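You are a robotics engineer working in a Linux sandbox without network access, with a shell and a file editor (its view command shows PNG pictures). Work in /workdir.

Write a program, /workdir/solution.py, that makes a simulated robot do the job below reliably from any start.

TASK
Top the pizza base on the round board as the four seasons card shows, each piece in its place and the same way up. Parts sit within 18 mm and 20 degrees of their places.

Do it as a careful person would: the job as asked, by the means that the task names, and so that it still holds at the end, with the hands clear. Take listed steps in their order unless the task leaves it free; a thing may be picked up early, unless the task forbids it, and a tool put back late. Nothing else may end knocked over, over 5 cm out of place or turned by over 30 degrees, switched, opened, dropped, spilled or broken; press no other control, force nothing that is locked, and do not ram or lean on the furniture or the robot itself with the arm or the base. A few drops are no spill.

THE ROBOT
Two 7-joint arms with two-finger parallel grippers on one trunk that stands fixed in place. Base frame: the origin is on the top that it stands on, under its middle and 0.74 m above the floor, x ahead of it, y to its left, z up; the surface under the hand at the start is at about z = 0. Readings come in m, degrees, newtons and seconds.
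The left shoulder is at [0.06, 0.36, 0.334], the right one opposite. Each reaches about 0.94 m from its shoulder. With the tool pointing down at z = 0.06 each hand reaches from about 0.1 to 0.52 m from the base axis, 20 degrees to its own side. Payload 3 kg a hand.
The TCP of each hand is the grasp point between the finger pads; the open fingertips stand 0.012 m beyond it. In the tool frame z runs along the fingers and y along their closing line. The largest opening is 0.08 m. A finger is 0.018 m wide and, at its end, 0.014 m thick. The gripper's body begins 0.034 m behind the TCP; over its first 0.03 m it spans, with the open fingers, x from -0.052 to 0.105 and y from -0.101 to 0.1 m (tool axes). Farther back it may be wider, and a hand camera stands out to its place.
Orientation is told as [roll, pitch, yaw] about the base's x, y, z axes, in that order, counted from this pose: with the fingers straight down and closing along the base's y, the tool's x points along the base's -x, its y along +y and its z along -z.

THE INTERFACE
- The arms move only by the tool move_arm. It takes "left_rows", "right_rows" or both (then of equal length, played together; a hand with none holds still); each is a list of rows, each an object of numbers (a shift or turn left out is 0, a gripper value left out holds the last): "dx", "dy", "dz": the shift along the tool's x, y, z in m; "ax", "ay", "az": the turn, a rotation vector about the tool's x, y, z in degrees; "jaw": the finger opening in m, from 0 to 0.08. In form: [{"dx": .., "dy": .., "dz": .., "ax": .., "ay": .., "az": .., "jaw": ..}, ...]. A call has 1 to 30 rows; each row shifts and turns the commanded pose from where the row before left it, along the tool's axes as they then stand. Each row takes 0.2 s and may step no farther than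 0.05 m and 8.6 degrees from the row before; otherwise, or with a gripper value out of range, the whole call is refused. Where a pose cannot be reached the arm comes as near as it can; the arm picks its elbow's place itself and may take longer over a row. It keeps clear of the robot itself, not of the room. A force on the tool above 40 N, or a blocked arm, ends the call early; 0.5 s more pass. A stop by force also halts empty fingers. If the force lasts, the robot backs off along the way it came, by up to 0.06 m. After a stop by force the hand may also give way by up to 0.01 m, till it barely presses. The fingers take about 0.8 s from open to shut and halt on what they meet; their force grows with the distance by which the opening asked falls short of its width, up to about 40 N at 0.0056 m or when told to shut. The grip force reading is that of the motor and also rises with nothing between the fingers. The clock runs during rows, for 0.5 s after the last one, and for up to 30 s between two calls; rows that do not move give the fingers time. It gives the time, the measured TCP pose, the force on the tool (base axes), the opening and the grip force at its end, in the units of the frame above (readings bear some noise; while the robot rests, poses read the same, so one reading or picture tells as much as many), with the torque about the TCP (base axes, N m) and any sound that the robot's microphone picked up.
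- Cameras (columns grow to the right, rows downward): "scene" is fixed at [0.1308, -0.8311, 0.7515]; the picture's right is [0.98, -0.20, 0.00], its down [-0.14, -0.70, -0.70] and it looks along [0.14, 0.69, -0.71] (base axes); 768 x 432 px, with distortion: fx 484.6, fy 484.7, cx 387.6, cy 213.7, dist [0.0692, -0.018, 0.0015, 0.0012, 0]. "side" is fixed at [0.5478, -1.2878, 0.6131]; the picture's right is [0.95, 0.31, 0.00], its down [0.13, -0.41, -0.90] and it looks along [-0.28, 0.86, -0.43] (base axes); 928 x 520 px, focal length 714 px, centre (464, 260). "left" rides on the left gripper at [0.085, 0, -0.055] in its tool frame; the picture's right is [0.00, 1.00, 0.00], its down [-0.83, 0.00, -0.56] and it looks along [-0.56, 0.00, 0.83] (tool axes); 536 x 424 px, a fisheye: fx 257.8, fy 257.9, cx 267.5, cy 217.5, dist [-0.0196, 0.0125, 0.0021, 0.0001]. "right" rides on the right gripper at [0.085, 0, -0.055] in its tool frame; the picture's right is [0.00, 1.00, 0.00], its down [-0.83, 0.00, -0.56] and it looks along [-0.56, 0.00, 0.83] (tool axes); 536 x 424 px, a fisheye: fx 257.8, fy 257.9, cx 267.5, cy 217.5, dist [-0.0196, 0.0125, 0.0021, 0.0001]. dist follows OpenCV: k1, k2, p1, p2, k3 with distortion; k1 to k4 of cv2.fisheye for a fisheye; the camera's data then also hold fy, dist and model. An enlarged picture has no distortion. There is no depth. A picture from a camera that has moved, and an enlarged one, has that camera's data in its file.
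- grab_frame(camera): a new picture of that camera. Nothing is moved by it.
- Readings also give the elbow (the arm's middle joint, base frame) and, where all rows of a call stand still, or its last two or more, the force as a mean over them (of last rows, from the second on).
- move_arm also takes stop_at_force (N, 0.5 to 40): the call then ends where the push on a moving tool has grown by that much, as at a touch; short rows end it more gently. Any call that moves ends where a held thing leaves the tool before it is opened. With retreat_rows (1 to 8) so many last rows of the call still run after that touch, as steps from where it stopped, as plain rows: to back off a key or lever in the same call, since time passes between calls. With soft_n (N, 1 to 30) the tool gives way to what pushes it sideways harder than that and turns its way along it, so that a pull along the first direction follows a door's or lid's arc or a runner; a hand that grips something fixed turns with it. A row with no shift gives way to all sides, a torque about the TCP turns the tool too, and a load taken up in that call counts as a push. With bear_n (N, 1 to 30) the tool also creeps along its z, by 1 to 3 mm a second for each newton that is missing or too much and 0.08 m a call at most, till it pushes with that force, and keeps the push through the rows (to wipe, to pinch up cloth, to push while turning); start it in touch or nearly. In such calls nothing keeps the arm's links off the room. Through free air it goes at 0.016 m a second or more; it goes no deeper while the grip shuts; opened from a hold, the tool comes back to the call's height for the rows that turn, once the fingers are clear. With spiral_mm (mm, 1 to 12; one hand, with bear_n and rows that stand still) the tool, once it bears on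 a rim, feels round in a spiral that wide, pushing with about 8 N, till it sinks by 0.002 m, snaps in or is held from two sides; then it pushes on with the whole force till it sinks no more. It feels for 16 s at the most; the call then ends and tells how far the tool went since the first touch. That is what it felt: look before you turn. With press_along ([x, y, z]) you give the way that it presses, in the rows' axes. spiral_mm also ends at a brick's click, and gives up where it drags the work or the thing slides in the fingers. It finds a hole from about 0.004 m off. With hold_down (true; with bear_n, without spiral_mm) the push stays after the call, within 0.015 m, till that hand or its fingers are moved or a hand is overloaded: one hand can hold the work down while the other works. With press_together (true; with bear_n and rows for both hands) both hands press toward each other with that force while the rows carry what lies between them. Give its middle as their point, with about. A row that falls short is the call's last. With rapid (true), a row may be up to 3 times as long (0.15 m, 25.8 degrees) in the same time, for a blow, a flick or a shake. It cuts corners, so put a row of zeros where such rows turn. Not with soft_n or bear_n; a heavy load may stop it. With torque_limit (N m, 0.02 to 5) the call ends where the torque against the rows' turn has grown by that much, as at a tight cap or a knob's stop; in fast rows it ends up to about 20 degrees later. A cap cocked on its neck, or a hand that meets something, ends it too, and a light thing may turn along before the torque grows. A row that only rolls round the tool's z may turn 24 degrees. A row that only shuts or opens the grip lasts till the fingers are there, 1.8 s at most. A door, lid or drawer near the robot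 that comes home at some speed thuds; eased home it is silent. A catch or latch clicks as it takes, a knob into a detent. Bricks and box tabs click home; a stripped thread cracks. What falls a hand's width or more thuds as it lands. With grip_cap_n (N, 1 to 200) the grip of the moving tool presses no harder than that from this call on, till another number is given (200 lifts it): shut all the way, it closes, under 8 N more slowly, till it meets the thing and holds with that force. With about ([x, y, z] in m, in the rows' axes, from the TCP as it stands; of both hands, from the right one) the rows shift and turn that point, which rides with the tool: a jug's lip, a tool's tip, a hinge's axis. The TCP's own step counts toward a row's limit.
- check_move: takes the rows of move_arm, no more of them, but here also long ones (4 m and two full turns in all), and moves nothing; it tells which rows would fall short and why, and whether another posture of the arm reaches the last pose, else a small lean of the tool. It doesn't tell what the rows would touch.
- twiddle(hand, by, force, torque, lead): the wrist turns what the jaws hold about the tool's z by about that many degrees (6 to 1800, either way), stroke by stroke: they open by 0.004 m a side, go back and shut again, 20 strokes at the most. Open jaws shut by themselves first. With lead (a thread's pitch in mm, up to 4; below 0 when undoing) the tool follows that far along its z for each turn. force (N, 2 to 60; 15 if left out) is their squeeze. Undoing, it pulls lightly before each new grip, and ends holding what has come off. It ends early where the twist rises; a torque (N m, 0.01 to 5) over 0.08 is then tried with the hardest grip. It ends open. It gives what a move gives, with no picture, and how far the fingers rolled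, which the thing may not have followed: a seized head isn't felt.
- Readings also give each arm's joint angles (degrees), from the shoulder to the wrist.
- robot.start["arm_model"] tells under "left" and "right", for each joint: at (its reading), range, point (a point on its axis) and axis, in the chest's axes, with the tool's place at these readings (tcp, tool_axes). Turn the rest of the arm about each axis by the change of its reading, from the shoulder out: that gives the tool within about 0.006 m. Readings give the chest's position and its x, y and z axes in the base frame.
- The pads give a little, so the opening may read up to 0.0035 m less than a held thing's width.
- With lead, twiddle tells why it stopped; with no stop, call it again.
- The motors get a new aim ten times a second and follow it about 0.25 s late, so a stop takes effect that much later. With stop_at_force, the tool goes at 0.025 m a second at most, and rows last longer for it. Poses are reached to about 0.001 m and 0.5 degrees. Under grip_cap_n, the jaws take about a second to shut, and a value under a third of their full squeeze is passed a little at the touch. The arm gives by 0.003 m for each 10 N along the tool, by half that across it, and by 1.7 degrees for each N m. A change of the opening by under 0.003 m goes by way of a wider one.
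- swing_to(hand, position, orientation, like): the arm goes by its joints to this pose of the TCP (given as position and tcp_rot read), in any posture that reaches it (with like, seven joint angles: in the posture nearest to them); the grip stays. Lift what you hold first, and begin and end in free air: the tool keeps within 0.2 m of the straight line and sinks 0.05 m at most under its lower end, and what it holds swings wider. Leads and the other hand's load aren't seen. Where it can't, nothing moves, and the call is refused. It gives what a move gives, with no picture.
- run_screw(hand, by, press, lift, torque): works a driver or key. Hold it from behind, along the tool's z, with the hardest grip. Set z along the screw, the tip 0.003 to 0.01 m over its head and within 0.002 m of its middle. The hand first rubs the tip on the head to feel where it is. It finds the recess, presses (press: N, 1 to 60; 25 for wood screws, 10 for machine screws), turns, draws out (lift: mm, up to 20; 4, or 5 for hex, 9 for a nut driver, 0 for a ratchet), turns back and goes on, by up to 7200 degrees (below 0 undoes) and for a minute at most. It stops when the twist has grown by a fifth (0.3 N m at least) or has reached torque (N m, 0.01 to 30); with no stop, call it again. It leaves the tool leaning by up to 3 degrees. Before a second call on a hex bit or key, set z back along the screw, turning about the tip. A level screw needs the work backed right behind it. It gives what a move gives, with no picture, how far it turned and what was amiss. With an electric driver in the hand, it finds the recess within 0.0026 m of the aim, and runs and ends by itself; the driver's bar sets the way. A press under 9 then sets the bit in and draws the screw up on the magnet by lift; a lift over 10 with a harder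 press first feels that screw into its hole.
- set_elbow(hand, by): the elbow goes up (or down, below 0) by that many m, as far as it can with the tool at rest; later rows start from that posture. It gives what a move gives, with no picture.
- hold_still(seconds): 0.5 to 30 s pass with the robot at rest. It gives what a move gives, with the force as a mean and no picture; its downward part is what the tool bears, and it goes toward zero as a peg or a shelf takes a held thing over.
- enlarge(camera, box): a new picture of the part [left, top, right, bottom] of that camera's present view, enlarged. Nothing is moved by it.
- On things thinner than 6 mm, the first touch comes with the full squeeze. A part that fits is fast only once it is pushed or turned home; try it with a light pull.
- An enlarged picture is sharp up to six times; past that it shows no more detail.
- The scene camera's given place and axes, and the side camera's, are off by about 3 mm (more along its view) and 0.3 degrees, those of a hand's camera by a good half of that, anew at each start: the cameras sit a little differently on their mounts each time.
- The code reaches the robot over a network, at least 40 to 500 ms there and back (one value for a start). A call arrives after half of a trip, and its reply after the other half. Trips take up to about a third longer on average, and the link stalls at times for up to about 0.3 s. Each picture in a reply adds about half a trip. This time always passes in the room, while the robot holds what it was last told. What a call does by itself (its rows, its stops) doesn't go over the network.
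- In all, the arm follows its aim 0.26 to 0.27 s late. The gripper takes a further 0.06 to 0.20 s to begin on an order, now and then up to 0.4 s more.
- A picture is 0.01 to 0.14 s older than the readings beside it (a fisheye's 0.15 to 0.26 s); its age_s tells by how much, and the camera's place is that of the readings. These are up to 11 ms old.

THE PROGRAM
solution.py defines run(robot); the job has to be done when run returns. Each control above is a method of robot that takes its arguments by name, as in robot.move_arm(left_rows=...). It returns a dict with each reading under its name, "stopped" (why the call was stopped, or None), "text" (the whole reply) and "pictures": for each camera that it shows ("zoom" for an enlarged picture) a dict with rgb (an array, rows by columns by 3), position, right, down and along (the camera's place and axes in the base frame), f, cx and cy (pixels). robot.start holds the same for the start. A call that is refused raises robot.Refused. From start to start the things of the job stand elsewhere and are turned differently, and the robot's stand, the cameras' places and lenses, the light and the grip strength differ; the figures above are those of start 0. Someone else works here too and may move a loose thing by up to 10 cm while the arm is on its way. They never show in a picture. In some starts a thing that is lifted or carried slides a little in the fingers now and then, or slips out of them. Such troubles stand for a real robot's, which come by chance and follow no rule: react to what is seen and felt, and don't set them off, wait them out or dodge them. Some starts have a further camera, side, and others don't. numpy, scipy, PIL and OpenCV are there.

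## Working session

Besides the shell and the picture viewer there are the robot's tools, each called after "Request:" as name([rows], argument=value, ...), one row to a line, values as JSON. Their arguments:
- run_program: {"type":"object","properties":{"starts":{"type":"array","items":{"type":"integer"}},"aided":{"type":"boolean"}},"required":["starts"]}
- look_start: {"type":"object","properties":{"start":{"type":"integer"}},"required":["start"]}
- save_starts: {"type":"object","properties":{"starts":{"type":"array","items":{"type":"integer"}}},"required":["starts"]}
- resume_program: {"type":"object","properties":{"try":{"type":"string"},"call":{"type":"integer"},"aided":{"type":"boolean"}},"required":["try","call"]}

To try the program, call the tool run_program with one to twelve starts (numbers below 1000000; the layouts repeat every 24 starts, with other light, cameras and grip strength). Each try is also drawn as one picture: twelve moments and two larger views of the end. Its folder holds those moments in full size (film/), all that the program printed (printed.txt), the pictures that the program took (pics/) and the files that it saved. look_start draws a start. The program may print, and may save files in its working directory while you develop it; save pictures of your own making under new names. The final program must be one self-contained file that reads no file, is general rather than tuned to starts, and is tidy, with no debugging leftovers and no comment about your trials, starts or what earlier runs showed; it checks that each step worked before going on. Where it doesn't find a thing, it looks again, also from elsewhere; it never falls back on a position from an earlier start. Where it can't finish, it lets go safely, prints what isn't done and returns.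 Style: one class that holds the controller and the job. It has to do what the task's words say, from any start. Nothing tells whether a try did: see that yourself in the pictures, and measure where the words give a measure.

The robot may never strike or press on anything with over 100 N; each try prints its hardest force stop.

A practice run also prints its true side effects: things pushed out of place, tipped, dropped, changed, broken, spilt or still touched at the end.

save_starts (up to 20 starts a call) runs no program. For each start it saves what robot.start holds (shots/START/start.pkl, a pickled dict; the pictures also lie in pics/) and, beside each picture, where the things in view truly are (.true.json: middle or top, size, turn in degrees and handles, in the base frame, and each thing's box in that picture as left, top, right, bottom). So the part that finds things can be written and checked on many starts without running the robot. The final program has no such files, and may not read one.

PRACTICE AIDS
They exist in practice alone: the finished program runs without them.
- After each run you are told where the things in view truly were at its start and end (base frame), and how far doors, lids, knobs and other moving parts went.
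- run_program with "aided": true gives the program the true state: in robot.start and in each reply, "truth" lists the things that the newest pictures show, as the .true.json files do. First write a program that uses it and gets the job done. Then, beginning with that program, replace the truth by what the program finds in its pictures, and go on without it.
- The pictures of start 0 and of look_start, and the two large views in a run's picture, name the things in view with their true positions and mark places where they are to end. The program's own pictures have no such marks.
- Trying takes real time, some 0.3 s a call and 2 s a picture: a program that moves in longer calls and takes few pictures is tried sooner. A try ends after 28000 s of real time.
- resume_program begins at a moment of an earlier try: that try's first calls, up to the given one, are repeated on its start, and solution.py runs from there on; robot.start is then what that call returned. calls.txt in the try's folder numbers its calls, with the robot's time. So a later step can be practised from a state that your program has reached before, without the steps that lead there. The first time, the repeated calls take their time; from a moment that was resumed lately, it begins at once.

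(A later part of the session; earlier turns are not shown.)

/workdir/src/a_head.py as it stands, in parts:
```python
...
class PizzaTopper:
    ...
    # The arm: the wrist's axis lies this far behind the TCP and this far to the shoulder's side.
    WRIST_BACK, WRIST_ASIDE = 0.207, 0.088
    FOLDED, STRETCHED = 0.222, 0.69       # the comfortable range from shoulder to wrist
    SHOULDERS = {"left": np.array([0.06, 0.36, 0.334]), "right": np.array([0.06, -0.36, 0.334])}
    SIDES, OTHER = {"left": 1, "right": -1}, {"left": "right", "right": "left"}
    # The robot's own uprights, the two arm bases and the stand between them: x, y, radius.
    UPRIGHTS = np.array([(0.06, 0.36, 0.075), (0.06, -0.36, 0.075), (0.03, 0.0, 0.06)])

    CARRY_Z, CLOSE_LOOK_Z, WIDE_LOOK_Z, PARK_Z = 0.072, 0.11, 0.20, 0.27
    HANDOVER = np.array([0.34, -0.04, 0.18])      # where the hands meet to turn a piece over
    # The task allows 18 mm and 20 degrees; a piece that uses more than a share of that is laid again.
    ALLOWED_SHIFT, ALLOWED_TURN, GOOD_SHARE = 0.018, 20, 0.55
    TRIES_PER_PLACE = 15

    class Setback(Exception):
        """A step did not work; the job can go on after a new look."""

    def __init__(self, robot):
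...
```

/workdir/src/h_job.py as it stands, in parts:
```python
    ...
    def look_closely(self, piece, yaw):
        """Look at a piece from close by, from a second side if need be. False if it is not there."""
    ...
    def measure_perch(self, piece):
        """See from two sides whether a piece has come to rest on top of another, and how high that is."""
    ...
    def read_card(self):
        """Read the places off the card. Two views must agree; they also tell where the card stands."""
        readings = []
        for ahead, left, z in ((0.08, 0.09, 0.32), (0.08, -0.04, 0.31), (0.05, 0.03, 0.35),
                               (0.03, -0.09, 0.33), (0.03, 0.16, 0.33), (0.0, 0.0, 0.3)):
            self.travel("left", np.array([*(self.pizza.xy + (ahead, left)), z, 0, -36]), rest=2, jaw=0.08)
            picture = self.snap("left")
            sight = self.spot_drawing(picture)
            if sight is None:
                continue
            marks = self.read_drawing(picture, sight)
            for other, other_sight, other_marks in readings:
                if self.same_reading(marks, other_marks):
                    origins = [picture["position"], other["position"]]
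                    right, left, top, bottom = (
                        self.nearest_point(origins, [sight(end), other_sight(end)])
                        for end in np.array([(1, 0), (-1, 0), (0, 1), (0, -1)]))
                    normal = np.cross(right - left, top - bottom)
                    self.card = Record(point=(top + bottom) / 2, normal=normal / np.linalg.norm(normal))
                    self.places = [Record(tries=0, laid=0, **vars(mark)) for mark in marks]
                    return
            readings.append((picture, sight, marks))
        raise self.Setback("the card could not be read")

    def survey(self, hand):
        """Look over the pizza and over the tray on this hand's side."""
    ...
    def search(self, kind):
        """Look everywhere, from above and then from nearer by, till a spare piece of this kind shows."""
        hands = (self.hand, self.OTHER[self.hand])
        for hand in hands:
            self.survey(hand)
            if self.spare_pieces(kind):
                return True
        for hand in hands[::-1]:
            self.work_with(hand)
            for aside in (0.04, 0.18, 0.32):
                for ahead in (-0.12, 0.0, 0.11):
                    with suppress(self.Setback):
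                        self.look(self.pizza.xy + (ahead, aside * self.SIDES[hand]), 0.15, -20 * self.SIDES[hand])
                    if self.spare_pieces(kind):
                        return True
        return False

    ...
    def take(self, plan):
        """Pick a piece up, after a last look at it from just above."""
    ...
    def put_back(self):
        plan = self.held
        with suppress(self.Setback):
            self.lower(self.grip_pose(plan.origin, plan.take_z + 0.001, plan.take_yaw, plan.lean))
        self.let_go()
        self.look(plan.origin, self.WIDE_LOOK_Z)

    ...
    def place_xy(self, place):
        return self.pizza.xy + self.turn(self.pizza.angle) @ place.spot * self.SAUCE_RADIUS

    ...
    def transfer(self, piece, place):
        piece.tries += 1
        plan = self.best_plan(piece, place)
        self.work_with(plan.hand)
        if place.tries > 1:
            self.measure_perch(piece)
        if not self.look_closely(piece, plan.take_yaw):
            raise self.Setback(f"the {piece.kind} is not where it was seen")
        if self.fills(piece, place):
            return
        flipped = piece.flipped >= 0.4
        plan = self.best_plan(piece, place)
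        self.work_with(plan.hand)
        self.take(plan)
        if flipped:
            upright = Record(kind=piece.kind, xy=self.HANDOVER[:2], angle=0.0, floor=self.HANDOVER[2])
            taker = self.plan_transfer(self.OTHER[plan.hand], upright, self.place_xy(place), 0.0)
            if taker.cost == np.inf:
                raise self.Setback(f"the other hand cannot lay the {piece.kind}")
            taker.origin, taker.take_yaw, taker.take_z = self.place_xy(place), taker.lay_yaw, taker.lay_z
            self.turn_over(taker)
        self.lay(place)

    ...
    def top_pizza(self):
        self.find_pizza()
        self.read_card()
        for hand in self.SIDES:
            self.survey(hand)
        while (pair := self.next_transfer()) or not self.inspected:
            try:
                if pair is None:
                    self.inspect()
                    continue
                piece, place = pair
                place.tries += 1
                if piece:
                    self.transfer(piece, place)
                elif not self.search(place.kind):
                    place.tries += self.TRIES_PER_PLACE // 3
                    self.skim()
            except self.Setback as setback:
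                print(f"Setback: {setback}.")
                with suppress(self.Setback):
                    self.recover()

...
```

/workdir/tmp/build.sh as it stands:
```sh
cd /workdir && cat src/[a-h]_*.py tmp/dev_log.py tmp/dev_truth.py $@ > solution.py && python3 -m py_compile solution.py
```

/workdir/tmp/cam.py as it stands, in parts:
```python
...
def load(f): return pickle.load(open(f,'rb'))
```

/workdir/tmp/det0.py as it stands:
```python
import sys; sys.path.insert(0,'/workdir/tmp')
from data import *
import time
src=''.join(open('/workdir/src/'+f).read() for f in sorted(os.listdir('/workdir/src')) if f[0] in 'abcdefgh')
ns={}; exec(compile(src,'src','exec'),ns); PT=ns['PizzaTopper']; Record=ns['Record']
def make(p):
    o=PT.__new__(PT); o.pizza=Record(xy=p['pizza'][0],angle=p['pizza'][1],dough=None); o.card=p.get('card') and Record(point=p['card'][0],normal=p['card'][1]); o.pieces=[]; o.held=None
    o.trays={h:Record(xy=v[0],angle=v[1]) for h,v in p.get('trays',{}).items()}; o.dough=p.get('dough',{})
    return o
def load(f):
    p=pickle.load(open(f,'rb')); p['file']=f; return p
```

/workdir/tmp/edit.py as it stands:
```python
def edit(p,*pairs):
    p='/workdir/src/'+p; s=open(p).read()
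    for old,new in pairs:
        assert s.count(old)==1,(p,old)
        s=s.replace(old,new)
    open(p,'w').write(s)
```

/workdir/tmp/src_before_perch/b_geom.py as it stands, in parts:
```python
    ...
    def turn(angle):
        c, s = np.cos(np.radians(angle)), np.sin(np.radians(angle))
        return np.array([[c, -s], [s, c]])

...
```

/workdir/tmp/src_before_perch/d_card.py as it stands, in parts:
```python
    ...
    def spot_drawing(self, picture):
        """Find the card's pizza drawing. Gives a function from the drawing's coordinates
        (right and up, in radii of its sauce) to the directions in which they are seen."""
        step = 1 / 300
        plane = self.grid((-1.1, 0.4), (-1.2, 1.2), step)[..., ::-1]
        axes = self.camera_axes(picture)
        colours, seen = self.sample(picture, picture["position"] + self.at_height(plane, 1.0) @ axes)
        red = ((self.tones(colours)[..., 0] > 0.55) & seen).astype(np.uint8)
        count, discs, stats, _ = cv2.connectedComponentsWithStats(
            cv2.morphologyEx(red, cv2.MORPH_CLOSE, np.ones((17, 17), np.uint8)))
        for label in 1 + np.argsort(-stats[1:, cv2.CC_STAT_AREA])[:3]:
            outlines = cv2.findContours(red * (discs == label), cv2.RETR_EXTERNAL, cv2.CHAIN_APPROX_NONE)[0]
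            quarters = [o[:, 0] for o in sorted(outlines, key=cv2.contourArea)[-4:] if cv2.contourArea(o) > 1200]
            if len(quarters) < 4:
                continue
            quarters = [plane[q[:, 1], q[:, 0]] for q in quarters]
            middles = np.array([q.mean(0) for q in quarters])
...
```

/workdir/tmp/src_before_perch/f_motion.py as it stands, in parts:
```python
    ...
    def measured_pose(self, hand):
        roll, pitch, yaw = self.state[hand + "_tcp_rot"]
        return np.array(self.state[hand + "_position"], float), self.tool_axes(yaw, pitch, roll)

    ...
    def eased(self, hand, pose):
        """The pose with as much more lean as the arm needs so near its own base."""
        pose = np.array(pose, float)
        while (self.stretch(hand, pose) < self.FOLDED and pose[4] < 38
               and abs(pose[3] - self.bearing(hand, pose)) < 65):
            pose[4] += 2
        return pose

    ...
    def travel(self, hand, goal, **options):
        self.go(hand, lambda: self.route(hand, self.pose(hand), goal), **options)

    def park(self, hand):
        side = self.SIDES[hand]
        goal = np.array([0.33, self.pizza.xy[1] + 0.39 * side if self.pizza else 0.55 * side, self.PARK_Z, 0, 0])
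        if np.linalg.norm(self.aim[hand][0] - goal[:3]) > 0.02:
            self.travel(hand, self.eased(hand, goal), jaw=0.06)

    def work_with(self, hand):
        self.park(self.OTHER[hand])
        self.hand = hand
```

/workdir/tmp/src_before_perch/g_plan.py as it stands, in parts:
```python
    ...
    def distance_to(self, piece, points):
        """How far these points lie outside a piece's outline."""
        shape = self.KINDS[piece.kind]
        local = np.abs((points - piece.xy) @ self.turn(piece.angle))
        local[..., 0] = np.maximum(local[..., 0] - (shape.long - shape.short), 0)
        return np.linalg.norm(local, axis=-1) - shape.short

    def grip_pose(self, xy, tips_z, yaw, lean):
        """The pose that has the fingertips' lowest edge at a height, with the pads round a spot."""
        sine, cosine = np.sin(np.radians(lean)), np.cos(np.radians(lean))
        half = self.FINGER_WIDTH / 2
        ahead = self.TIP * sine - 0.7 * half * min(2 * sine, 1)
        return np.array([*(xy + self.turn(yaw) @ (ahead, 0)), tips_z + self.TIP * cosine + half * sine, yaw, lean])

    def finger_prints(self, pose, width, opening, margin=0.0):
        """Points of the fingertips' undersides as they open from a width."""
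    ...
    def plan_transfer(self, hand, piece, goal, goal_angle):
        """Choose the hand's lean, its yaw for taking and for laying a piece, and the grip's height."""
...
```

```bash
cd /workdir; cat tmp/dev_log.py tmp/dev_truth.py tmp/probe_drop.py tmp/score.py; ls runs | tail -30
```

```text
import pickle, sys
class Logged:
    """Development only: writes every call to log.txt."""
    def __init__(self, robot):
        self._r = robot; self.start = robot.start; self.Refused = robot.Refused; self.n = 0
        self.f = open('log.txt', 'w')
    def __getattr__(self, name):
        fn = getattr(self._r, name)
        def call(**kw):
            self.n += 1
            fr = sys._getframe(1); chain = []
            while fr and len(chain) < 4:
                chain.append(fr.f_code.co_name); fr = fr.f_back
            try:
                out = fn(**kw)
            except self._r.Refused as e:
                self.f.write('%d %s REFUSED %s\n' % (self.n, name, e)); self.f.flush(); raise
            self.last = out
            line = '%d %s %s' % (self.n, name, '<'.join(chain))
            hands = [h for h in ('left', 'right') if h + '_rows' in kw or kw.get('hand') == h]
            if 't' in out: line += ' t=%.1f' % out['t']
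            for h in hands:
                if h + '_position' in out:
                    line += ' %s rows=%d pos=%s rot=%s F=%s gap=%.4f g=%.1f q=%s' % (h, len(kw.get(h + '_rows', [])), out[h + '_position'], out[h + '_tcp_rot'], out[h + '_contact_force'], out[h + '_finger_gap'], out[h + '_grip_force'], [round(a) for a in out[h + '_joint angles']])
            line += ' ' + str({k: v for k, v in kw.items() if not k.endswith('rows')})
            if out.get('stopped'): line += ' STOP ' + str(out['stopped'])
            if name == 'check_move': line += ' ' + out['text'][:200]
            snd = [l for l in out.get('text', '').split('\n') if 'sound' in l.lower() or 'thud' in l.lower()]
            if snd: line += ' SOUND ' + str(snd)
            self.f.write(line + '\n'); self.f.flush()
            return out
        return call


class Dev(PizzaTopper):
    """Development only: saves every picture; with truth at hand it can stand in for the detector."""
    n = 0
    USE_TRUTH = False
    def snap(self, hand):
        p = super().snap(hand)
        p['truth'] = self.robot.last.get('truth'); p['gap'] = self.gap(hand)
        p['pizza'] = self.pizza and (self.pizza.xy, self.pizza.angle)
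        p['card'] = self.card and (self.card.point, self.card.normal)
        p['trays'] = {h: (t.xy, t.angle) for h, t in self.trays.items()}
        p['dough'] = dict(self.dough); p['by'] = sys._getframe(1).f_code.co_name
        self.n += 1
        pickle.dump(p, open('p%03d.pkl' % self.n, 'wb'))
        self.robot.f.write('   picture %d\n' % self.n)
        return p
    def spot_pieces(self, picture):
        if not self.USE_TRUTH:
            out = super().spot_pieces(picture)
        else:
            T = picture['truth']; T = T['things'] if isinstance(T, dict) else T
            out = []
            for t in T:
                kind = [k for k in self.KINDS if k in t['name']][0]
                xy = np.array(t['centre'][:2])
                if t['foot_top_z'][0] > 0.04: continue
                out.append(Record(kind=kind, xy=xy, floor=self.floor_under(xy), angle=self.wrap(t['yaw']), missed=0, tries=0, perch=0.0, slope=np.zeros(2),
                                  flipped=float(t['tilt'] > 90 and kind in ('tomato', 'mushroom'))))
        self.robot.f.write('   sees ' + ' '.join('%s%s(%.0f,%.0f%s)' % (p.kind[:4], '!' * (p.flipped > .4), *p.xy * 1000, ',%.0f' % p.angle if p.kind == 'olive' else '') for p in out) + '\n')
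        return out
    def take(self, plan):
        self.robot.f.write('   PLAN %s %s %s ' % (plan.piece.kind, plan.hand, plan.origin.round(3)) + ' '.join('%s %.3g' % (k, getattr(plan, k)) for k in ('cost', 'lean', 'hold', 'take_yaw', 'lay_yaw', 'lay_z')) + '\n')
        super().take(plan)
    def rows(self, hand, poses, step, turn_step):
        out = super().rows(hand, poses, step, turn_step); self._end = out[1][-1]; return out
    def move(self, hand, poses, **kw):
        ok = super().move(hand, poses, **kw)
        pos, axes = self.measured_pose(hand)
        self.robot.f.write('   RESID %s %s ok=%d rest=%d d=%s r=%s\n' % (hand, sys._getframe(1).f_code.co_name, ok, kw.get('rest', 0), ((pos - self._end[0]) * 1000).round(1).tolist(), Rotation.from_matrix(axes @ self._end[1].T).as_rotvec(degrees=True).round(1).tolist()))
        return ok
    def measure_perch(self, piece):
        super().measure_perch(piece)
        T = self.robot.last.get('truth') or []; T = T['things'] if isinstance(T, dict) else T
        t = min((t for t in T if piece.kind in t['name']), key=lambda t: np.linalg.norm(t['centre'][:2] - piece.xy), default=None)
        self.robot.f.write('   PERCH %s xy %s perch %.4f floor %.4f true %s\n' % (piece.kind, piece.xy.round(3), piece.perch, self.floor_under(piece.xy), t and (t['centre'], round(t['centre'][2] - t['size'][2] / 2, 4), t['tilt'])))
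    def skim(self):
        self.robot.f.write('   RECOVER skim\n'); super().skim()
    def recover(self):
        self.robot.f.write('   RECOVER %s\n' % (sys.exc_info()[1],))
        super().recover()

def run(robot):
    Dev(Logged(robot)).run()

class Probe(Dev):
    """Development only: lets a third of the pieces fall somewhere on their way."""
    drop_at = None; drops = 0
    def take(self, plan):
        super().take(plan)
        if not hasattr(self, 'rng'):
            self.rng = np.random.default_rng(int(abs(self.robot.start['pictures']['scene']['position'][0]) * 1e6))
        self.drop_at = None
        if plan.piece.tries == 1 and not self.on_pizza(plan.piece) and plan.piece.flipped < 0.4 and self.rng.random() < 0.36:
            self.drop_at = int(self.rng.integers(4, 20))
    def move(self, hand, poses, **kw):
        if self.carries(hand) and self.drop_at is not None and sys._getframe(1).f_code.co_name == 'go':
            rows, ends = self.rows(hand, poses, kw['step'], 8)
            if len(rows) > self.drop_at:
                k = self.drop_at; self.drop_at = None
                rows = rows[:k + 1]; rows[max(k - 2, 0)]['jaw'] = self.held.width + 0.006
                self.robot.f.write('   DROP %s\n' % self.held.piece.kind)
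                self.state = self.robot.move_arm(**{hand + '_rows': rows})
                self.state = self.robot.move_arm(**{hand + '_rows': [{'jaw': 0.0}]})
                self.aim[hand] = self.measured_pose(hand)
                return False
            self.drop_at -= len(rows)
        return super().move(hand, poses, **kw)

def run(robot):
    Probe(Logged(robot)).run()
# scores aided runs from the truth beside the last pictures; lists setbacks and detector errors
from det0 import *
P={'mozzarella':[(a*32,b*32) for a in(1,-1) for b in(1,-1)]}
for k,(a,b) in dict(olive=(1,1),sausage=(1,-1),mushroom=(-1,1),tomato=(-1,-1)).items(): P[k]=[(a*x,b*y) for x,y in((86,26),(63.5,63.5),(26,86))]
import re
for d in sorted(d for pat in sys.argv[1:] for d in glob.glob('/workdir/runs/'+pat)):
    fs=sorted(glob.glob(d+'/p[0-9]*.pkl')); log=open(d+'/log.txt').read()
    L=[load(f) for f in fs[-6:]]; T=max((things(p) for p in L[::-1]),key=len); line=''
    if T:
        c,a=L[-1]['pizza']; worst=0; ang=0
        for k,pl in P.items():
            for q in pl:
                goal=c+PT.turn(a)@np.array(q)/1000; t=min((t for t in T if t['kind']==k),key=lambda t:np.linalg.norm(t['centre'][:2]-goal),default=None)
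                if t is None: worst=999; continue
                worst=max(worst,np.linalg.norm(t['centre'][:2]-goal)*1000)
                if k=='olive': ang=max(ang,abs(PT.wrap(t['yaw']-90-a)))
        line='n=%d worst %.1f mm, olive %.0f deg, tilt %.0f, pizza %s %.1f'%(len(T),worst,ang,max(t['tilt'] for t in T),(c*1000).round(),a)
    print(os.path.basename(d),line,'| pics',len(fs),'plans',log.count('PLAN'),"touches",log.count("STOP"),'sounds',log.count('SOUND'),re.findall('RECOVER (.*)',log))
042_start207
042_start216
042_start41
042_start71
043_start232
043_start233
043_start234
043_start235
043_start236
043_start237
043_start238
043_start239
044_start107
044_start123
044_start141
044_start152
044_start240
044_start241
045_start242
045_start243
045_start244
045_start245
045_start246
045_start247
045_start248
045_start249
045_start250
045_start251
046_start243
047_start247
```

```bash
cd /workdir; cut -c1-330 runs/047_start247/log.txt | tail -30; grep -n "right rows" runs/045_start247/log.txt | awk '{print}' | sed -e 's/F=\[[^]]*\]//' | cut -c1-200 | tail -8
```

```text
1 move_arm move<move<go<travel t=1360.9 right rows=2 pos=[0.3274, -0.5508, 0.2703] rot=[-0.2, -0.3, 0.1] F=[0.2, -1.2, -0.4] gap=0.0596 g=0.1 q=[92, 56, -128, 159, 44, 70, -71] {}
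   RESID right go ok=1 rest=0 d=[-2.6, -0.8, 0.3] r=[-0.2, -0.3, 0.1]
2 move_arm move<move<go<travel t=1364.5 left rows=15 pos=[0.3377, -0.1499, 0.1963] rot=[0.0, 0.0, 0.1] F=[-0.1, 0.6, -0.1] gap=0.0594 g=0.1 q=[16, 22, 48, 119, -22, 48, 77] {}
   RESID left go ok=1 rest=2 d=[-2.4, 0.1, -3.7] r=[0.0, 0.0, 0.1]
3 grab_frame snap<snap<view<find_pizza {'camera': 'left'}
   picture 1
4 move_arm move<move<go<travel t=1367.0 left rows=8 pos=[0.4398, -0.0941, 0.3203] rot=[0.0, -35.9, -0.3] F=[-0.9, 0.4, -0.9] gap=0.0793 g=0.1 q=[15, 2, 40, 125, -48, 42, 88] {}
   RESID left go ok=1 rest=2 d=[3.6, 1.3, 0.3] r=[0.0, 0.1, -0.3]
5 grab_frame snap<snap<read_card<top_pizza {'camera': 'left'}
   picture 2
6 move_arm move<move<go<travel t=1368.5 left rows=6 pos=[0.4356, -0.1913, 0.3137] rot=[0.1, -35.8, 0.0] F=[-0.2, -0.6, -0.4] gap=0.0793 g=0.2 q=[25, 19, 41, 106, -57, 56, 95] {}
   RESID left go ok=0 rest=2 d=[-0.6, 34.1, 3.7] r=[0.1, 0.2, 0.1]
7 move_arm move<move<go<travel t=1369.5 left rows=4 pos=[0.4354, -0.1917, 0.3142] rot=[-0.1, -35.9, 0.0] F=[0.0, 0.7, -0.1] gap=0.0793 g=0.2 q=[25, 19, 41, 106, -57, 55, 96] {}
   RESID left go ok=0 rest=2 d=[-0.8, 33.7, 4.2] r=[-0.1, 0.1, -0.1]
8 move_arm move<move<go<travel t=1370.5 left rows=4 pos=[0.4364, -0.194, 0.3137] rot=[0.0, -35.8, 0.0] F=[-0.4, 0.6, 0.4] gap=0.0793 g=0.0 q=[25, 20, 41, 106, -57, 56, 95] {}
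   RESID left go ok=0 rest=2 d=[0.2, 31.4, 3.7] r=[0.0, 0.2, -0.0]
9 move_arm move<move<go<travel t=1373.6 left rows=12 pos=[0.3304, 0.2018, 0.2645] rot=[-0.1, -0.1, -0.3] F=[-0.4, -0.1, -0.2] gap=0.0604 g=0.0 q=[22, -39, 9, 165, 7, 54, 24] {}
   RESID left go ok=1 rest=0 d=[0.4, -2.8, -5.5] r=[-0.1, -0.1, -0.3]
10 move_arm move<move<go<travel t=1374.4 right rows=1 pos=[0.3275, -0.576, 0.2719] rot=[-0.2, -0.3, 0.2] F=[0.2, 0.8, 0.4] gap=0.0596 g=0.0 q=[87, 52, -127, 157, 43, 67, -73] {}
   RESID right go ok=1 rest=0 d=[-2.5, -0.6, 1.9] r=[-0.2, -0.3, 0.2]
1546:641 move_arm move<move<move<go t=1272.2 right rows=7 pos=[0.3714, -0.3637, 0.15] rot=[-0.1, 0.1, 20.0]  gap=0.0597 g=0.0 q=[117, 54, -102, 166, 69, 58, -66] {}
1551:643 move_arm move<move<move<go t=1274.9 right rows=6 pos=[0.4787, -0.3614, 0.1471] rot=[0.1, 0.0, 20.0]  gap=0.0597 g=0.2 q=[94, 50, -89, 147, 66, 57, -65] {}
1556:645 move_arm move<move<move<go t=1278.1 right rows=9 pos=[0.2913, -0.4868, 0.151] rot=[0.2, 19.8, 20.3]  gap=0.0597 g=0.1 q=[97, 56, -101, 167, 49, 63, -77] {}
1561:647 move_arm move<move<move<go t=1280.7 right rows=6 pos=[0.3729, -0.5062, 0.1513] rot=[-0.3, 0.3, 19.7]  gap=0.0597 g=0.1 q=[88, 45, -101, 161, 62, 51, -87] {}
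1566:649 move_arm move<move<move<go t=1283.1 right rows=6 pos=[0.4796, -0.5006, 0.1518] rot=[0.3, -0.2, 20.1]  gap=0.0597 g=0.1 q=[72, 43, -86, 144, 60, 52, -80] {}
1571:651 move_arm move<move<move<go t=1285.7 right rows=7 pos=[0.3315, -0.5778, 0.2703] rot=[0.1, -0.4, 0.3]  gap=0.0597 g=0.1 q=[83, 54, -124, 156, 46, 70, -76] {}
1640:679 move_arm move<move<move<go t=1336.0 right rows=14 pos=[0.3321, -0.2115, 0.1072] rot=[-0.1, 0.2, 40.1]  gap=0.0597 g=0.1 q=[139, 56, -90, 165, 80, 57, -62] {}
1645:681 move_arm move<move<move<go t=1342.5 right rows=13 pos=[0.3348, -0.5765, 0.2683] rot=[0.1, 0.0, 0.1]  gap=0.0597 g=0.0 q=[86, 50, -126, 156, 43, 67, -72] {}
```

```bash
cd /workdir; cat > tmp/elbows.py <<'EOF'
import pickle, re, glob, sys, numpy as np
from scipy.spatial.transform import Rotation as R
S=pickle.load(open('/workdir/shots/0/start.pkl','rb'))
M=S['arm_model']
def elbow(hand,q):
    m=M[hand]; J=m['joints'] if 'joints' in m else m
    p=np.array(J[3]['point'],float)
    for j,a in list(zip(J,q))[:3][::-1]:
        p=np.array(j['point'])+R.from_rotvec(np.array(j['axis'])*np.radians(a-j['at'])).apply(p-np.array(j['point']))
    return p+np.array([0,0,0.334])
if __name__=='__main__':
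    print(elbow('right',[-14.2,-29.9,-0.1]),elbow('right',[92,56,-128]))
    for d in sorted(d for pat in sys.argv[1:] for d in glob.glob('/workdir/runs/'+pat)):
        out=[]
        for l in open(d+'/log.txt'):
            m=re.search(r'(left|right) rows=\d+ pos=\[([^]]*)\].* q=\[([^]]*)\]',l)
            if m:
                pos=eval(m[2]); q=eval(m[3])
                if pos[2]>0.255 and (pos[1]<-0.5 or pos[1]>0.15): out.append('%s%s'%(m[1][0],(elbow(m[1],q)*100).round().astype(int).tolist()))
        print(d[-12:],' '.join(out[:12]).replace(', ',','))
EOF
python3 tmp/elbows.py '043*' '045_start247'
```

```text
Traceback (most recent call last):
  File "/workdir/tmp/elbows.py", line 12, in <module>
    print(elbow('right',[-14.2,-29.9,-0.1]),elbow('right',[92,56,-128]))
          ~~~~~^^^^^^^^^^^^^^^^^^^^^^^^^^^^
  File "/workdir/tmp/elbows.py", line 7, in elbow
    p=np.array(J[3]['point'],float)
               ~^^^
KeyError: 3
```

```bash
cd /workdir; python3 -c "
import pickle
S=pickle.load(open('/workdir/shots/0/start.pkl','rb'))
print(S['arm_model']['right']); print([k for k in S if k!='pictures'])"
```

```text
{'at': [-14.16, -29.94, -0.14, 145.76, -0.08, 64.18, -14.27], 'range': [[-164.0, 164.0], [-99.0, 99.0], [-164.0, 164.0], [6.0, 174.0], [-164.0, 164.0], [-33.0, 179.0], [-209.0, 119.0]], 'point': [[0.06, -0.36, 0.0], [0.06, -0.36, 0.0], [-0.0929, -0.3214, 0.2739], [-0.0237, -0.3391, 0.315], [0.3462, -0.4331, 0.222], [0.3462, -0.4331, 0.222], [0.4315, -0.4548, 0.115]], 'axis': [[0.0, 0.0, 1.0], [0.2446, 0.9696, 0.0], [-0.4839, 0.1221, 0.8665], [0.2467, 0.9691, 0.0012], [0.8725, -0.2216, -0.4356], [0.2461, 0.9692, -0.0001], [0.0, -0.0001, -1.0]], 'slides': [False, False, False, False, False, False, False], 'tcp': [0.4315, -0.4548, 0.015], 'tool_axes': [[-1.0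, -0.0005, 0.0], [-0.0005, 1.0, -0.0001], [0.0, -0.0001, -1.0]]}
['stopped', 'text', 't', 'left_position', 'left_tcp_rot', 'left_contact_force', 'left_moment', 'left_finger_gap', 'left_grip_force', 'left_joint angles', 'left_elbow', 'right_position', 'right_tcp_rot', 'right_contact_force', 'right_moment', 'right_finger_gap', 'right_grip_force', 'right_joint angles', 'right_elbow', 'chest position', 'chest axes', 'arm_model']
```

```bash
cd /workdir; python3 - <<'EOF'
import re
s=open('tmp/elbows.py').read()
a=s.index('def elbow'); b=s.index("if __name__")
s=s[:a]+'''def elbow(hand,q):
    m=M[hand]; p=np.array(S[hand+'_elbow'])-(0,0,0.334)
    for k in (2,1,0):
        o=np.array(m['point'][k]); p=o+R.from_rotvec(np.array(m['axis'][k])*np.radians(q[k]-m['at'][k])).apply(p-o)
    return p+np.array([0,0,0.334])
'''+s[b:]
open('tmp/elbows.py','w').write(s)
EOF
python3 tmp/elbows.py '043*' '045_start247'
```

```text
[-0.02605765 -0.3375395   0.64926195] [ 0.11521512 -0.12177037  0.55190632]
043_start232 r[-3,-32,65] l[-6,43,63] r[-4,-32,64] l[-7,42,63] r[-5,-34,64] l[-7,43,63] r[-7,-36,63] l[-5,45,63] r[-7,-37,63] l[-5,45,63]
043_start233 r[-4,-33,64] l[-6,43,63] r[-5,-34,64] l[-6,43,63] r[-6,-36,64] l[-5,46,63] r[-10,-41,62] l[2,54,60] r[-10,-41,62] l[3,55,59]
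043_start234 r[-4,-32,64] l[-11,32,61] r[-5,-34,64] l[-11,32,61] r[-6,-35,64] l[-9,37,62] r[-8,-39,63] l[-7,41,63] r[-9,-40,62] l[-7,41,63]
043_start235 r[-4,-32,64] l[-7,42,63] r[-3,-31,64] l[-7,41,63] r[-5,-33,64] l[-7,43,62] r[-7,-36,63] l[-4,48,62] r[-7,-36,63] l[-3,49,62] r[-6,-34,64] l[-3,49,62]
043_start236 r[-3,-31,65] l[-6,43,63] r[-3,-30,64] l[-7,42,63] r[-3,-31,64] l[-7,40,63] r[-3,-32,65] l[-5,45,63] r[-2,-30,64] l[-5,45,63]
043_start237 r[-11,-44,60] l[-6,42,63] r[-11,-44,60] l[-7,42,63] r[-13,-49,56] l[-6,41,63] r[-12,-46,59] l[-6,43,63] r[-14,-50,56] l[-5,43,63]
043_start238 r[-9,-40,62] l[-6,43,63] r[-9,-40,62] l[-7,42,63] r[-11,-43,60] l[-5,45,63] r[-10,-42,61] l[0,53,60] r[-13,-47,58] l[1,54,60]
043_start239 r[-3,-32,65] l[-5,44,63] r[-3,-31,65] l[-4,46,63] r[-5,-33,64] l[-2,50,62] r[-6,-35,64] l[6,59,56] r[-5,-33,64] l[7,60,56]
045_start247 r[-9,-41,62] l[9,62,53] r[-9,-40,62] l[8,61,54] r[-10,-41,61] l[-12,32,60] r[-14,-51,55] l[-10,34,62] r[-13,-47,58] l[-10,35,62] r[-13,-48,57] l[-10,34,62]
```

```bash
cd /workdir/tmp; python3 - <<'EOF'
from edit import edit
edit('f_motion.py',
("""            self.travel(hand, self.eased(hand, goal), jaw=0.06)

    def work_with""","""            self.travel(hand, self.eased(hand, goal), jaw=0.06)
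        # The elbow drifts round as the arm works, and would in the end get in the other arm's way.
        if self.state[hand + "_elbow"][2] < self.ELBOW_Z:
            with suppress(self.robot.Refused):
                self.state = self.robot.set_elbow(hand=hand, by=0.2)
                self.aim[hand] = self.measured_pose(hand)

    def work_with"""))
edit('a_head.py',
("""    CARRY_Z, CLOSE_LOOK_Z, WIDE_LOOK_Z, PARK_Z = 0.072, 0.11, 0.20, 0.27
""","""    CARRY_Z, CLOSE_LOOK_Z, WIDE_LOOK_Z, PARK_Z, ELBOW_Z = 0.072, 0.11, 0.20, 0.27, 0.58
"""))
edit('h_job.py',
("""            self.travel("left", np.array([*(self.pizza.xy + (ahead, left)), z, 0, -36]), rest=2, jaw=0.08)
""","""            with suppress(self.Setback):
                self.travel("left", np.array([*(self.pizza.xy + (ahead, left)), z, 0, -36]), rest=2, jaw=0.08)
"""),
("""        for hand in self.SIDES:
            self.survey(hand)
        while""","""        for hand in self.SIDES:
            with suppress(self.Setback):
                self.survey(hand)
        while"""))
edit('d_card.py',("count, discs, stats, _ =","_, discs, stats, _ ="))
EOF
python3 - <<'EOF'
s=open('/workdir/tmp/dev_log.py').read()
s=s.replace("""            line += ' ' + str({k: v""","""            if name == 'set_elbow': line += ' ELBOW %s %s' % (out[kw['hand'] + '_elbow'], out['text'][-200:].replace('\\n', ' '))
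            line += ' ' + str({k: v""")
open('/workdir/tmp/dev_log.py','w').write(s)
EOF
cd ..; tail -c 60 src/g_plan.py | cat -A | tail -4; sh tmp/build.sh
```

```text
floor + max(hold, lay_rise) + 0.0005)$
        return plan$
$
$
```

Request:
resume_program(try="045_start247", call=689, aided=true)

```text
start 247: the program ran to its end; ended at 2192 s after 398 calls; force stops 0; side effects: none; picture: runs/048_start247/film.png
truly, at the start (base frame, m): mozzarella slice middle [0.263, -0.48, 0.015], turned -91.0 degrees; sausage slice middle [0.329, -0.481, 0.014], turned -54.0 degrees; sausage slice middle [0.395, -0.482, 0.014], turned -17.0 degrees; sausage slice middle [0.461, -0.484, 0.014], turned 20.0 degrees; mozzarella slice middle [0.243, 0.086, 0.015], turned -28.0 degrees; black olive middle [0.309, 0.088, 0.017], turned 9.0 degrees; black olive middle [0.375, 0.09, 0.017], turned 46.0 degrees; black olive middle [0.441, 0.092, 0.017], turned 83.0 degrees; mozzarella slice middle [0.242, 0.022, 0.015], turned 32.0 degrees; mushroom cap middle [0.308, 0.024, 0.016], turned 69.0 degrees; mushroom cap middle [0.374, 0.026, 0.016], turned 106.0 degrees; mushroom cap middle [0.44, 0.028, 0.016], turned 143.0 degrees; mozzarella slice middle [0.267, -0.416, 0.015], turned 89.0 degrees; tomato half middle [0.333, -0.417, 0.016], turned 126.0 degrees; tomato half middle [0.399, -0.419, 0.016], turned 163.0 degrees; tomato half middle [0.465, -0.42, 0.016], turned -160.0 degrees
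truly, at the end (base frame, m): mozzarella slice middle [0.389, -0.217, 0.027], turned -135.0 degrees; sausage slice middle [0.384, -0.267, 0.026], turned -175.0 degrees; sausage slice middle [0.419, -0.25, 0.026], turned -53.0 degrees; sausage slice middle [0.442, -0.212, 0.026], turned 25.0 degrees; mozzarella slice middle [0.388, -0.151, 0.027], turned 57.0 degrees; black olive middle [0.418, -0.214, 0.029], turned -85.0 degrees; black olive middle [0.383, -0.099, 0.029], turned -94.0 degrees; black olive middle [0.421, -0.121, 0.029], turned 89.0 degrees; mozzarella slice middle [0.324, -0.151, 0.027], turned 32.0 degrees; mushroom cap middle [0.295, -0.116, 0.028], turned 8.0 degrees; mushroom cap middle [0.276, -0.153, 0.028], turned 134.0 degrees; mushroom cap middle [0.331, -0.1, 0.028], turned 172.0 degrees; mozzarella slice middle [0.324, -0.221, 0.027], turned 55.0 degrees; tomato half middle [0.296, -0.247, 0.028], turned 138.0 degrees; tomato half middle [0.271, -0.213, 0.028], turned -78.0 degrees; tomato half middle [0.323, -0.269, 0.028], turned -123.0 degrees
Setback: the fingers met something above the olive.
Setback: the fingers met something above the olive.
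Setback: the fingers met something above the olive.
Setback: the fingers met something above the olive.
Setback: the fingers met something above the olive.
Setback: the fingers met something above the olive.
Setback: the fingers met something above the olive.
Setback: the fingers met something above the olive.
Setback: the fingers met something above the olive.
Setback: the fingers met something above the olive.
Setback: the fingers met something above the olive.
Setback: the fingers met something above the olive.
Setback: the fingers met something above the olive.
Setback: the fingers met something above the olive.
Setback: the fingers met something above the olive.
Setback: the tomato slipped from the fingers.
Not done: places still lack olive.
```

```bash
cd /workdir; grep -E "set_elbow" runs/048_start247/log.txt | sed -e 's/F=\[[^]]*\]//' | cut -c1-420 | head -5; grep -E "PERCH|PLAN|STOP" runs/048_start247/log.txt | sed -e 's/F=\[[^]]*\]//' -e 's/ q=\[[^]]*\]//' | cut -c1-260 | head -24
```

```text
2 set_elbow park<work_with<find_pizza<top_pizza t=1362.5 right rows=0 pos=[0.3274, -0.5507, 0.2702] rot=[-0.3, -0.3, 0.1]  gap=0.0596 g=0.1 q=[126, 38, -161, 162, 14, 55, -47] ELBOW [0.0009, -0.2366, 0.6285] and out of reach, approached as far as the arm can: row 1 chest position: [-0.0001, -0.0001, 0.334] chest axes: [[1.0, 0.0, 0.0], [0.0, 1.0, 0.0], [0.0, 0.0, 1.0]] stops so far: 2, the hardest at 40 N {'hand': 'r
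55 set_elbow park<work_with<search<top_pizza t=1460.3 left rows=0 pos=[0.3278, 0.2033, 0.2701] rot=[0.2, 0.2, 0.2]  gap=0.0603 g=0.1 q=[22, -40, 9, 165, 7, 56, 25] ELBOW [-0.0786, 0.4007, 0.6289] 0.7, -65.3] right_elbow: [0.0966, -0.1824, 0.6013] chest position: [-0.0001, -0.0001, 0.334] chest axes: [[1.0, -0.0001, 0.0], [0.0001, 1.0, 0.0], [0.0, 0.0, 1.0]] stops so far: 2, the hardest at 40 N {'hand': 'left', 'by': 
75 set_elbow park<work_with<skim<skim t=1491.2 right rows=0 pos=[0.3262, -0.5767, 0.2709] rot=[-0.1, 0.0, -0.1]  gap=0.0596 g=0.1 q=[112, 37, -150, 159, 21, 56, -55] ELBOW [0.0493, -0.2239, 0.6321]  of reach, approached as far as the arm can: row 1 chest position: [-0.0001, -0.0001, 0.334] chest axes: [[1.0, -0.0001, 0.0], [0.0001, 1.0, 0.0], [0.0, 0.0, 1.0]] stops so far: 2, the hardest at 40 N {'hand': 'right', 'by
389 set_elbow park<work_with<inspect<top_pizza t=2175.9 right rows=0 pos=[0.3337, -0.5721, 0.2695] rot=[0.0, -0.1, 0.3]  gap=0.0597 g=0.1 q=[-31, -32, -7, 159, -5, 52, -34] ELBOW [-0.0304, -0.317, 0.6457]  of reach, approached as far as the arm can: row 1 chest position: [-0.0001, -0.0001, 0.334] chest axes: [[1.0, 0.0001, 0.0], [-0.0001, 1.0, 0.0], [0.0, 0.0, 1.0]] stops so far: 2, the hardest at 40 N {'hand': 'righ
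83 move_arm move<move<skim<skim t=1528.5 left rows=30 pos=[0.3079, -0.2058, 0.0517] rot=[0.2, 0.1, 0.1]  gap=0.0090 g=0.0 {'stop_at_force': 2.5} STOP stopped in row 20 (left hand): the force on the tool changed by as much as was asked; the commanded pose now l
107 move_arm move<move<skim<skim t=1640.2 left rows=23 pos=[0.4247, -0.2091, 0.0541] rot=[0.1, -0.1, -70.0]  gap=0.0090 g=0.0 {'stop_at_force': 2.5} STOP stopped in row 11 (left hand): the force on the tool changed by as much as was asked; the commanded pose n
   PERCH sausage xy [ 0.271 -0.21 ] perch 0.0000 floor 0.0200 true ([0.274, -0.209, 0.026], 0.02, 0)
   PLAN sausage left [ 0.273 -0.208] cost 8.61 lean 6 hold 0.0066 take_yaw -36 lay_yaw -112 lay_z 0.0276
125 move_arm move<move<take<take t=1680.5 left rows=9 pos=[0.2713, -0.2086, 0.0396] rot=[-0.1, 6.2, -36.1]  gap=0.0442 g=0.0 {'stop_at_force': 3} STOP stopped in row 9 (left hand): the force on the tool changed by as much as was asked; the commanded pose now l
130 move_arm move<move<lower<lay t=1690.6 left rows=7 pos=[0.3863, -0.2682, 0.0393] rot=[-0.1, 5.8, -112.2]  gap=0.0285 g=4.0 {'stop_at_force': 2.5} STOP stopped in row 7 (left hand): the force on the tool changed by as much as was asked; the commanded pose no
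   PLAN olive left [ 0.42  -0.211] cost 28.8 lean 0 hold 0.006 take_yaw -4 lay_yaw 0.00297 lay_z 0.0265
139 move_arm move<move<take<take t=1705.8 left rows=11 pos=[0.4201, -0.2105, 0.0438] rot=[-0.3, -0.2, -3.9]  gap=0.0320 g=0.0 {'stop_at_force': 3} STOP stopped in row 11 (left hand): the force on the tool changed by as much as was asked; the commanded pose now
   PERCH olive xy [ 0.422 -0.214] perch 0.0000 floor 0.0200 true ([0.418, -0.211, 0.029], 0.02, 72)
   PLAN olive right [ 0.423 -0.214] cost 29.6 lean 0 hold 0.006 take_yaw 4 lay_yaw -0.111 lay_z 0.0265
152 move_arm move<move<take<take t=1729.5 right rows=11 pos=[0.42, -0.2144, 0.0442] rot=[0.0, -0.1, 4.0]  gap=0.0315 g=0.1 {'stop_at_force': 3} STOP stopped in row 10 (right hand): the force on the tool changed by as much as was asked; the commanded pose now l
   PERCH olive xy [ 0.422 -0.215] perch 0.0000 floor 0.0200 true ([0.418, -0.212, 0.029], 0.02, 72)
   PLAN olive right [ 0.423 -0.215] cost 33.1 lean 0 hold 0.006 take_yaw 4 lay_yaw -0.123 lay_z 0.0265
164 move_arm move<move<take<take t=1748.4 right rows=11 pos=[0.4235, -0.2175, 0.0444] rot=[0.0, -0.2, 4.2]  gap=0.0315 g=0.0 {'stop_at_force': 3} STOP stopped in row 10 (right hand): the force on the tool changed by as much as was asked; the commanded pose now
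   PERCH olive xy [ 0.418 -0.214] perch 0.0000 floor 0.0200 true ([0.419, -0.215, 0.029], 0.02, 72)
   PLAN olive left [ 0.419 -0.215] cost 42.6 lean 0 hold 0.006 take_yaw 8 lay_yaw 0.0393 lay_z 0.0265
177 move_arm move<move<take<take t=1771.8 left rows=10 pos=[0.4195, -0.2144, 0.044] rot=[-0.2, 0.0, 7.9]  gap=0.0324 g=0.1 {'stop_at_force': 3} STOP stopped in row 10 (left hand): the force on the tool changed by as much as was asked; the commanded pose now li
   PERCH olive xy [ 0.417 -0.214] perch 0.0000 floor 0.0200 true ([0.419, -0.215, 0.029], 0.02, 72)
   PLAN olive left [ 0.421 -0.215] cost 41.5 lean 0 hold 0.006 take_yaw -4 lay_yaw -0.0222 lay_z 0.0265
189 move_arm move<move<take<take t=1789.2 left rows=11 pos=[0.4205, -0.214, 0.044] rot=[-0.2, -0.1, -4.2]  gap=0.0323 g=0.1 {'stop_at_force': 3} STOP stopped in row 10 (left hand): the force on the tool changed by as much as was asked; the commanded pose now l
   PERCH olive xy [ 0.422 -0.218] perch 0.0000 floor 0.0200 true ([0.419, -0.215, 0.029], 0.02, 72)
   PLAN olive right [ 0.423 -0.218] cost 46.3 lean 0 hold 0.006 take_yaw 8 lay_yaw -0.0892 lay_z 0.0265
202 move_arm move<move<take<take t=1812.2 right rows=10 pos=[0.424, -0.218, 0.0439] rot=[-0.2, -0.1, 8.1]  gap=0.0314 g=0.3 {'stop_at_force': 3} STOP stopped in row 10 (right hand): the force on the tool changed by as much as was asked; the commanded pose now 
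   PERCH olive xy [ 0.423 -0.219] perch 0.0000 floor 0.0200 true ([0.419, -0.216, 0.029], 0.02, 72)
```

```bash
cd /workdir/tmp; python3 - <<'EOF'
from edit import edit
edit('h_job.py',
("""    def skim(self):
""","""    def make_room(self, plan):
        \"\"\"Set the neighbours that are in the fingers' way aside, where there is the most room.\"\"\"
        pose = self.grip_pose(plan.origin, plan.take_z, plan.take_yaw, plan.lean)
        prints = self.finger_prints(pose, plan.width, plan.opening)[:, :2]
        spots = [self.place_xy(place) for place in self.places]
        if tray := self.trays.get(plan.hand):
            spots += [tray.xy + self.turn(tray.angle) @ (x, y) for x in (-0.03, 0.03, 0.09) for y in (-0.03, 0.03)]
        for other in [piece for piece in self.pieces if self.distance_to(piece, prints).min() < 0]:
            if other is plan.piece or not self.look_closely(other, plan.take_yaw):
                continue
            spot = max(spots, key=lambda xy: min(np.linalg.norm(piece.xy - xy) for piece in self.pieces))
            aside = self.plan_transfer(plan.hand, other, spot, other.angle)
            if aside.cost < np.inf:
                self.take(aside)
                aside.origin, aside.take_yaw, aside.take_z = spot, aside.lay_yaw, aside.lay_z
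                self.put_back()

    def skim(self):
"""),
("""        if place.tries > 1:
            self.measure_perch(piece)
""","""        if place.tries > 2:
            self.make_room(plan)
        if place.tries > 1:
            self.measure_perch(piece)
"""))
s=open('../src/g_plan.py').read().rstrip('\n')+'\n\n'
open('../src/g_plan.py','w').write(s)
EOF
cd ..; sh tmp/build.sh
```

```text
(no output)
```

Request:
resume_program(try="045_start247", call=689, aided=true)

```text
start 247: the program ran to its end; ended at 2053 s after 314 calls; force stops 0; side effects: none; picture: runs/049_start247/film.png
truly, at the start (base frame, m): mozzarella slice middle [0.263, -0.48, 0.015], turned -91.0 degrees; sausage slice middle [0.329, -0.481, 0.014], turned -54.0 degrees; sausage slice middle [0.395, -0.482, 0.014], turned -17.0 degrees; sausage slice middle [0.461, -0.484, 0.014], turned 20.0 degrees; mozzarella slice middle [0.243, 0.086, 0.015], turned -28.0 degrees; black olive middle [0.309, 0.088, 0.017], turned 9.0 degrees; black olive middle [0.375, 0.09, 0.017], turned 46.0 degrees; black olive middle [0.441, 0.092, 0.017], turned 83.0 degrees; mozzarella slice middle [0.242, 0.022, 0.015], turned 32.0 degrees; mushroom cap middle [0.308, 0.024, 0.016], turned 69.0 degrees; mushroom cap middle [0.374, 0.026, 0.016], turned 106.0 degrees; mushroom cap middle [0.44, 0.028, 0.016], turned 143.0 degrees; mozzarella slice middle [0.267, -0.416, 0.015], turned 89.0 degrees; tomato half middle [0.333, -0.417, 0.016], turned 126.0 degrees; tomato half middle [0.399, -0.419, 0.016], turned 163.0 degrees; tomato half middle [0.465, -0.42, 0.016], turned -160.0 degrees
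truly, at the end (base frame, m): mozzarella slice middle [0.324, -0.217, 0.027], turned -104.0 degrees; sausage slice middle [0.385, -0.276, 0.026], turned -16.0 degrees; sausage slice middle [0.42, -0.252, 0.026], turned -52.0 degrees; sausage slice middle [0.437, -0.212, 0.026], turned 24.0 degrees; mozzarella slice middle [0.389, -0.154, 0.027], turned 58.0 degrees; black olive middle [0.442, -0.159, 0.029], turned -88.0 degrees; black olive middle [0.384, -0.102, 0.029], turned -94.0 degrees; black olive middle [0.421, -0.124, 0.029], turned 89.0 degrees; mozzarella slice middle [0.325, -0.154, 0.027], turned 33.0 degrees; mushroom cap middle [0.296, -0.119, 0.028], turned 9.0 degrees; mushroom cap middle [0.277, -0.156, 0.028], turned 134.0 degrees; mushroom cap middle [0.332, -0.103, 0.028], turned 172.0 degrees; mozzarella slice middle [0.387, -0.217, 0.027], turned 140.0 degrees; tomato half middle [0.287, -0.252, 0.028], turned 158.0 degrees; tomato half middle [0.275, -0.212, 0.028], turned 26.0 degrees; tomato half middle [0.324, -0.272, 0.028], turned -123.0 degrees
Setback: the fingers met something above the olive.
Setback: the fingers met something above the olive.
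Setback: the fingers met something above the tomato.
All 16 pieces lie in their places.
```

Request:
resume_program(try="045_start249", call=642, aided=true)

```text
start 249: the program ran to its end; ended at 1634 s after 110 calls; force stops 0; side effects: none; picture: runs/050_start249/film.png
truly, at the start (base frame, m): mozzarella slice middle [0.267, -0.485, 0.015], turned -91.0 degrees; sausage slice middle [0.333, -0.486, 0.014], turned -54.0 degrees; sausage slice middle [0.399, -0.487, 0.014], turned -17.0 degrees; sausage slice middle [0.465, -0.489, 0.014], turned 20.0 degrees; mozzarella slice middle [0.191, 0.086, 0.015], turned -23.0 degrees; black olive middle [0.257, 0.094, 0.017], turned 14.0 degrees; black olive middle [0.322, 0.102, 0.017], turned 51.0 degrees; black olive middle [0.388, 0.11, 0.017], turned 88.0 degrees; mozzarella slice middle [0.196, 0.022, 0.015], turned 37.0 degrees; mushroom cap middle [0.261, 0.03, 0.016], turned 74.0 degrees; mushroom cap middle [0.327, 0.038, 0.016], turned 111.0 degrees; mushroom cap middle [0.392, 0.046, 0.016], turned 148.0 degrees; mozzarella slice middle [0.271, -0.421, 0.015], turned 89.0 degrees; tomato half middle [0.337, -0.422, 0.016], turned 126.0 degrees; tomato half middle [0.403, -0.423, 0.016], turned 163.0 degrees; tomato half middle [0.469, -0.425, 0.016], turned -160.0 degrees
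truly, at the end (base frame, m): mozzarella slice middle [0.39, -0.215, 0.027], turned -132.0 degrees; sausage slice middle [0.437, -0.211, 0.026], turned -11.0 degrees; sausage slice middle [0.421, -0.247, 0.026], turned -94.0 degrees; sausage slice middle [0.379, -0.268, 0.026], turned 16.0 degrees; mozzarella slice middle [0.388, -0.151, 0.027], turned 11.0 degrees; black olive middle [0.447, -0.156, 0.029], turned -91.0 degrees; black olive middle [0.386, -0.093, 0.029], turned 91.0 degrees; black olive middle [0.421, -0.118, 0.029], turned 96.0 degrees; mozzarella slice middle [0.322, -0.149, 0.027], turned 71.0 degrees; mushroom cap middle [0.295, -0.115, 0.028], turned 35.0 degrees; mushroom cap middle [0.334, -0.094, 0.028], turned 6.0 degrees; mushroom cap middle [0.272, -0.144, 0.028], turned 48.0 degrees; mozzarella slice middle [0.322, -0.211, 0.027], turned 108.0 degrees; tomato half middle [0.295, -0.243, 0.028], turned 157.0 degrees; tomato half middle [0.328, -0.266, 0.028], turned 163.0 degrees; tomato half middle [0.27, -0.208, 0.028], turned -160.0 degrees
Setback: the olive is no longer under the hand.
All 16 pieces lie in their places.
```

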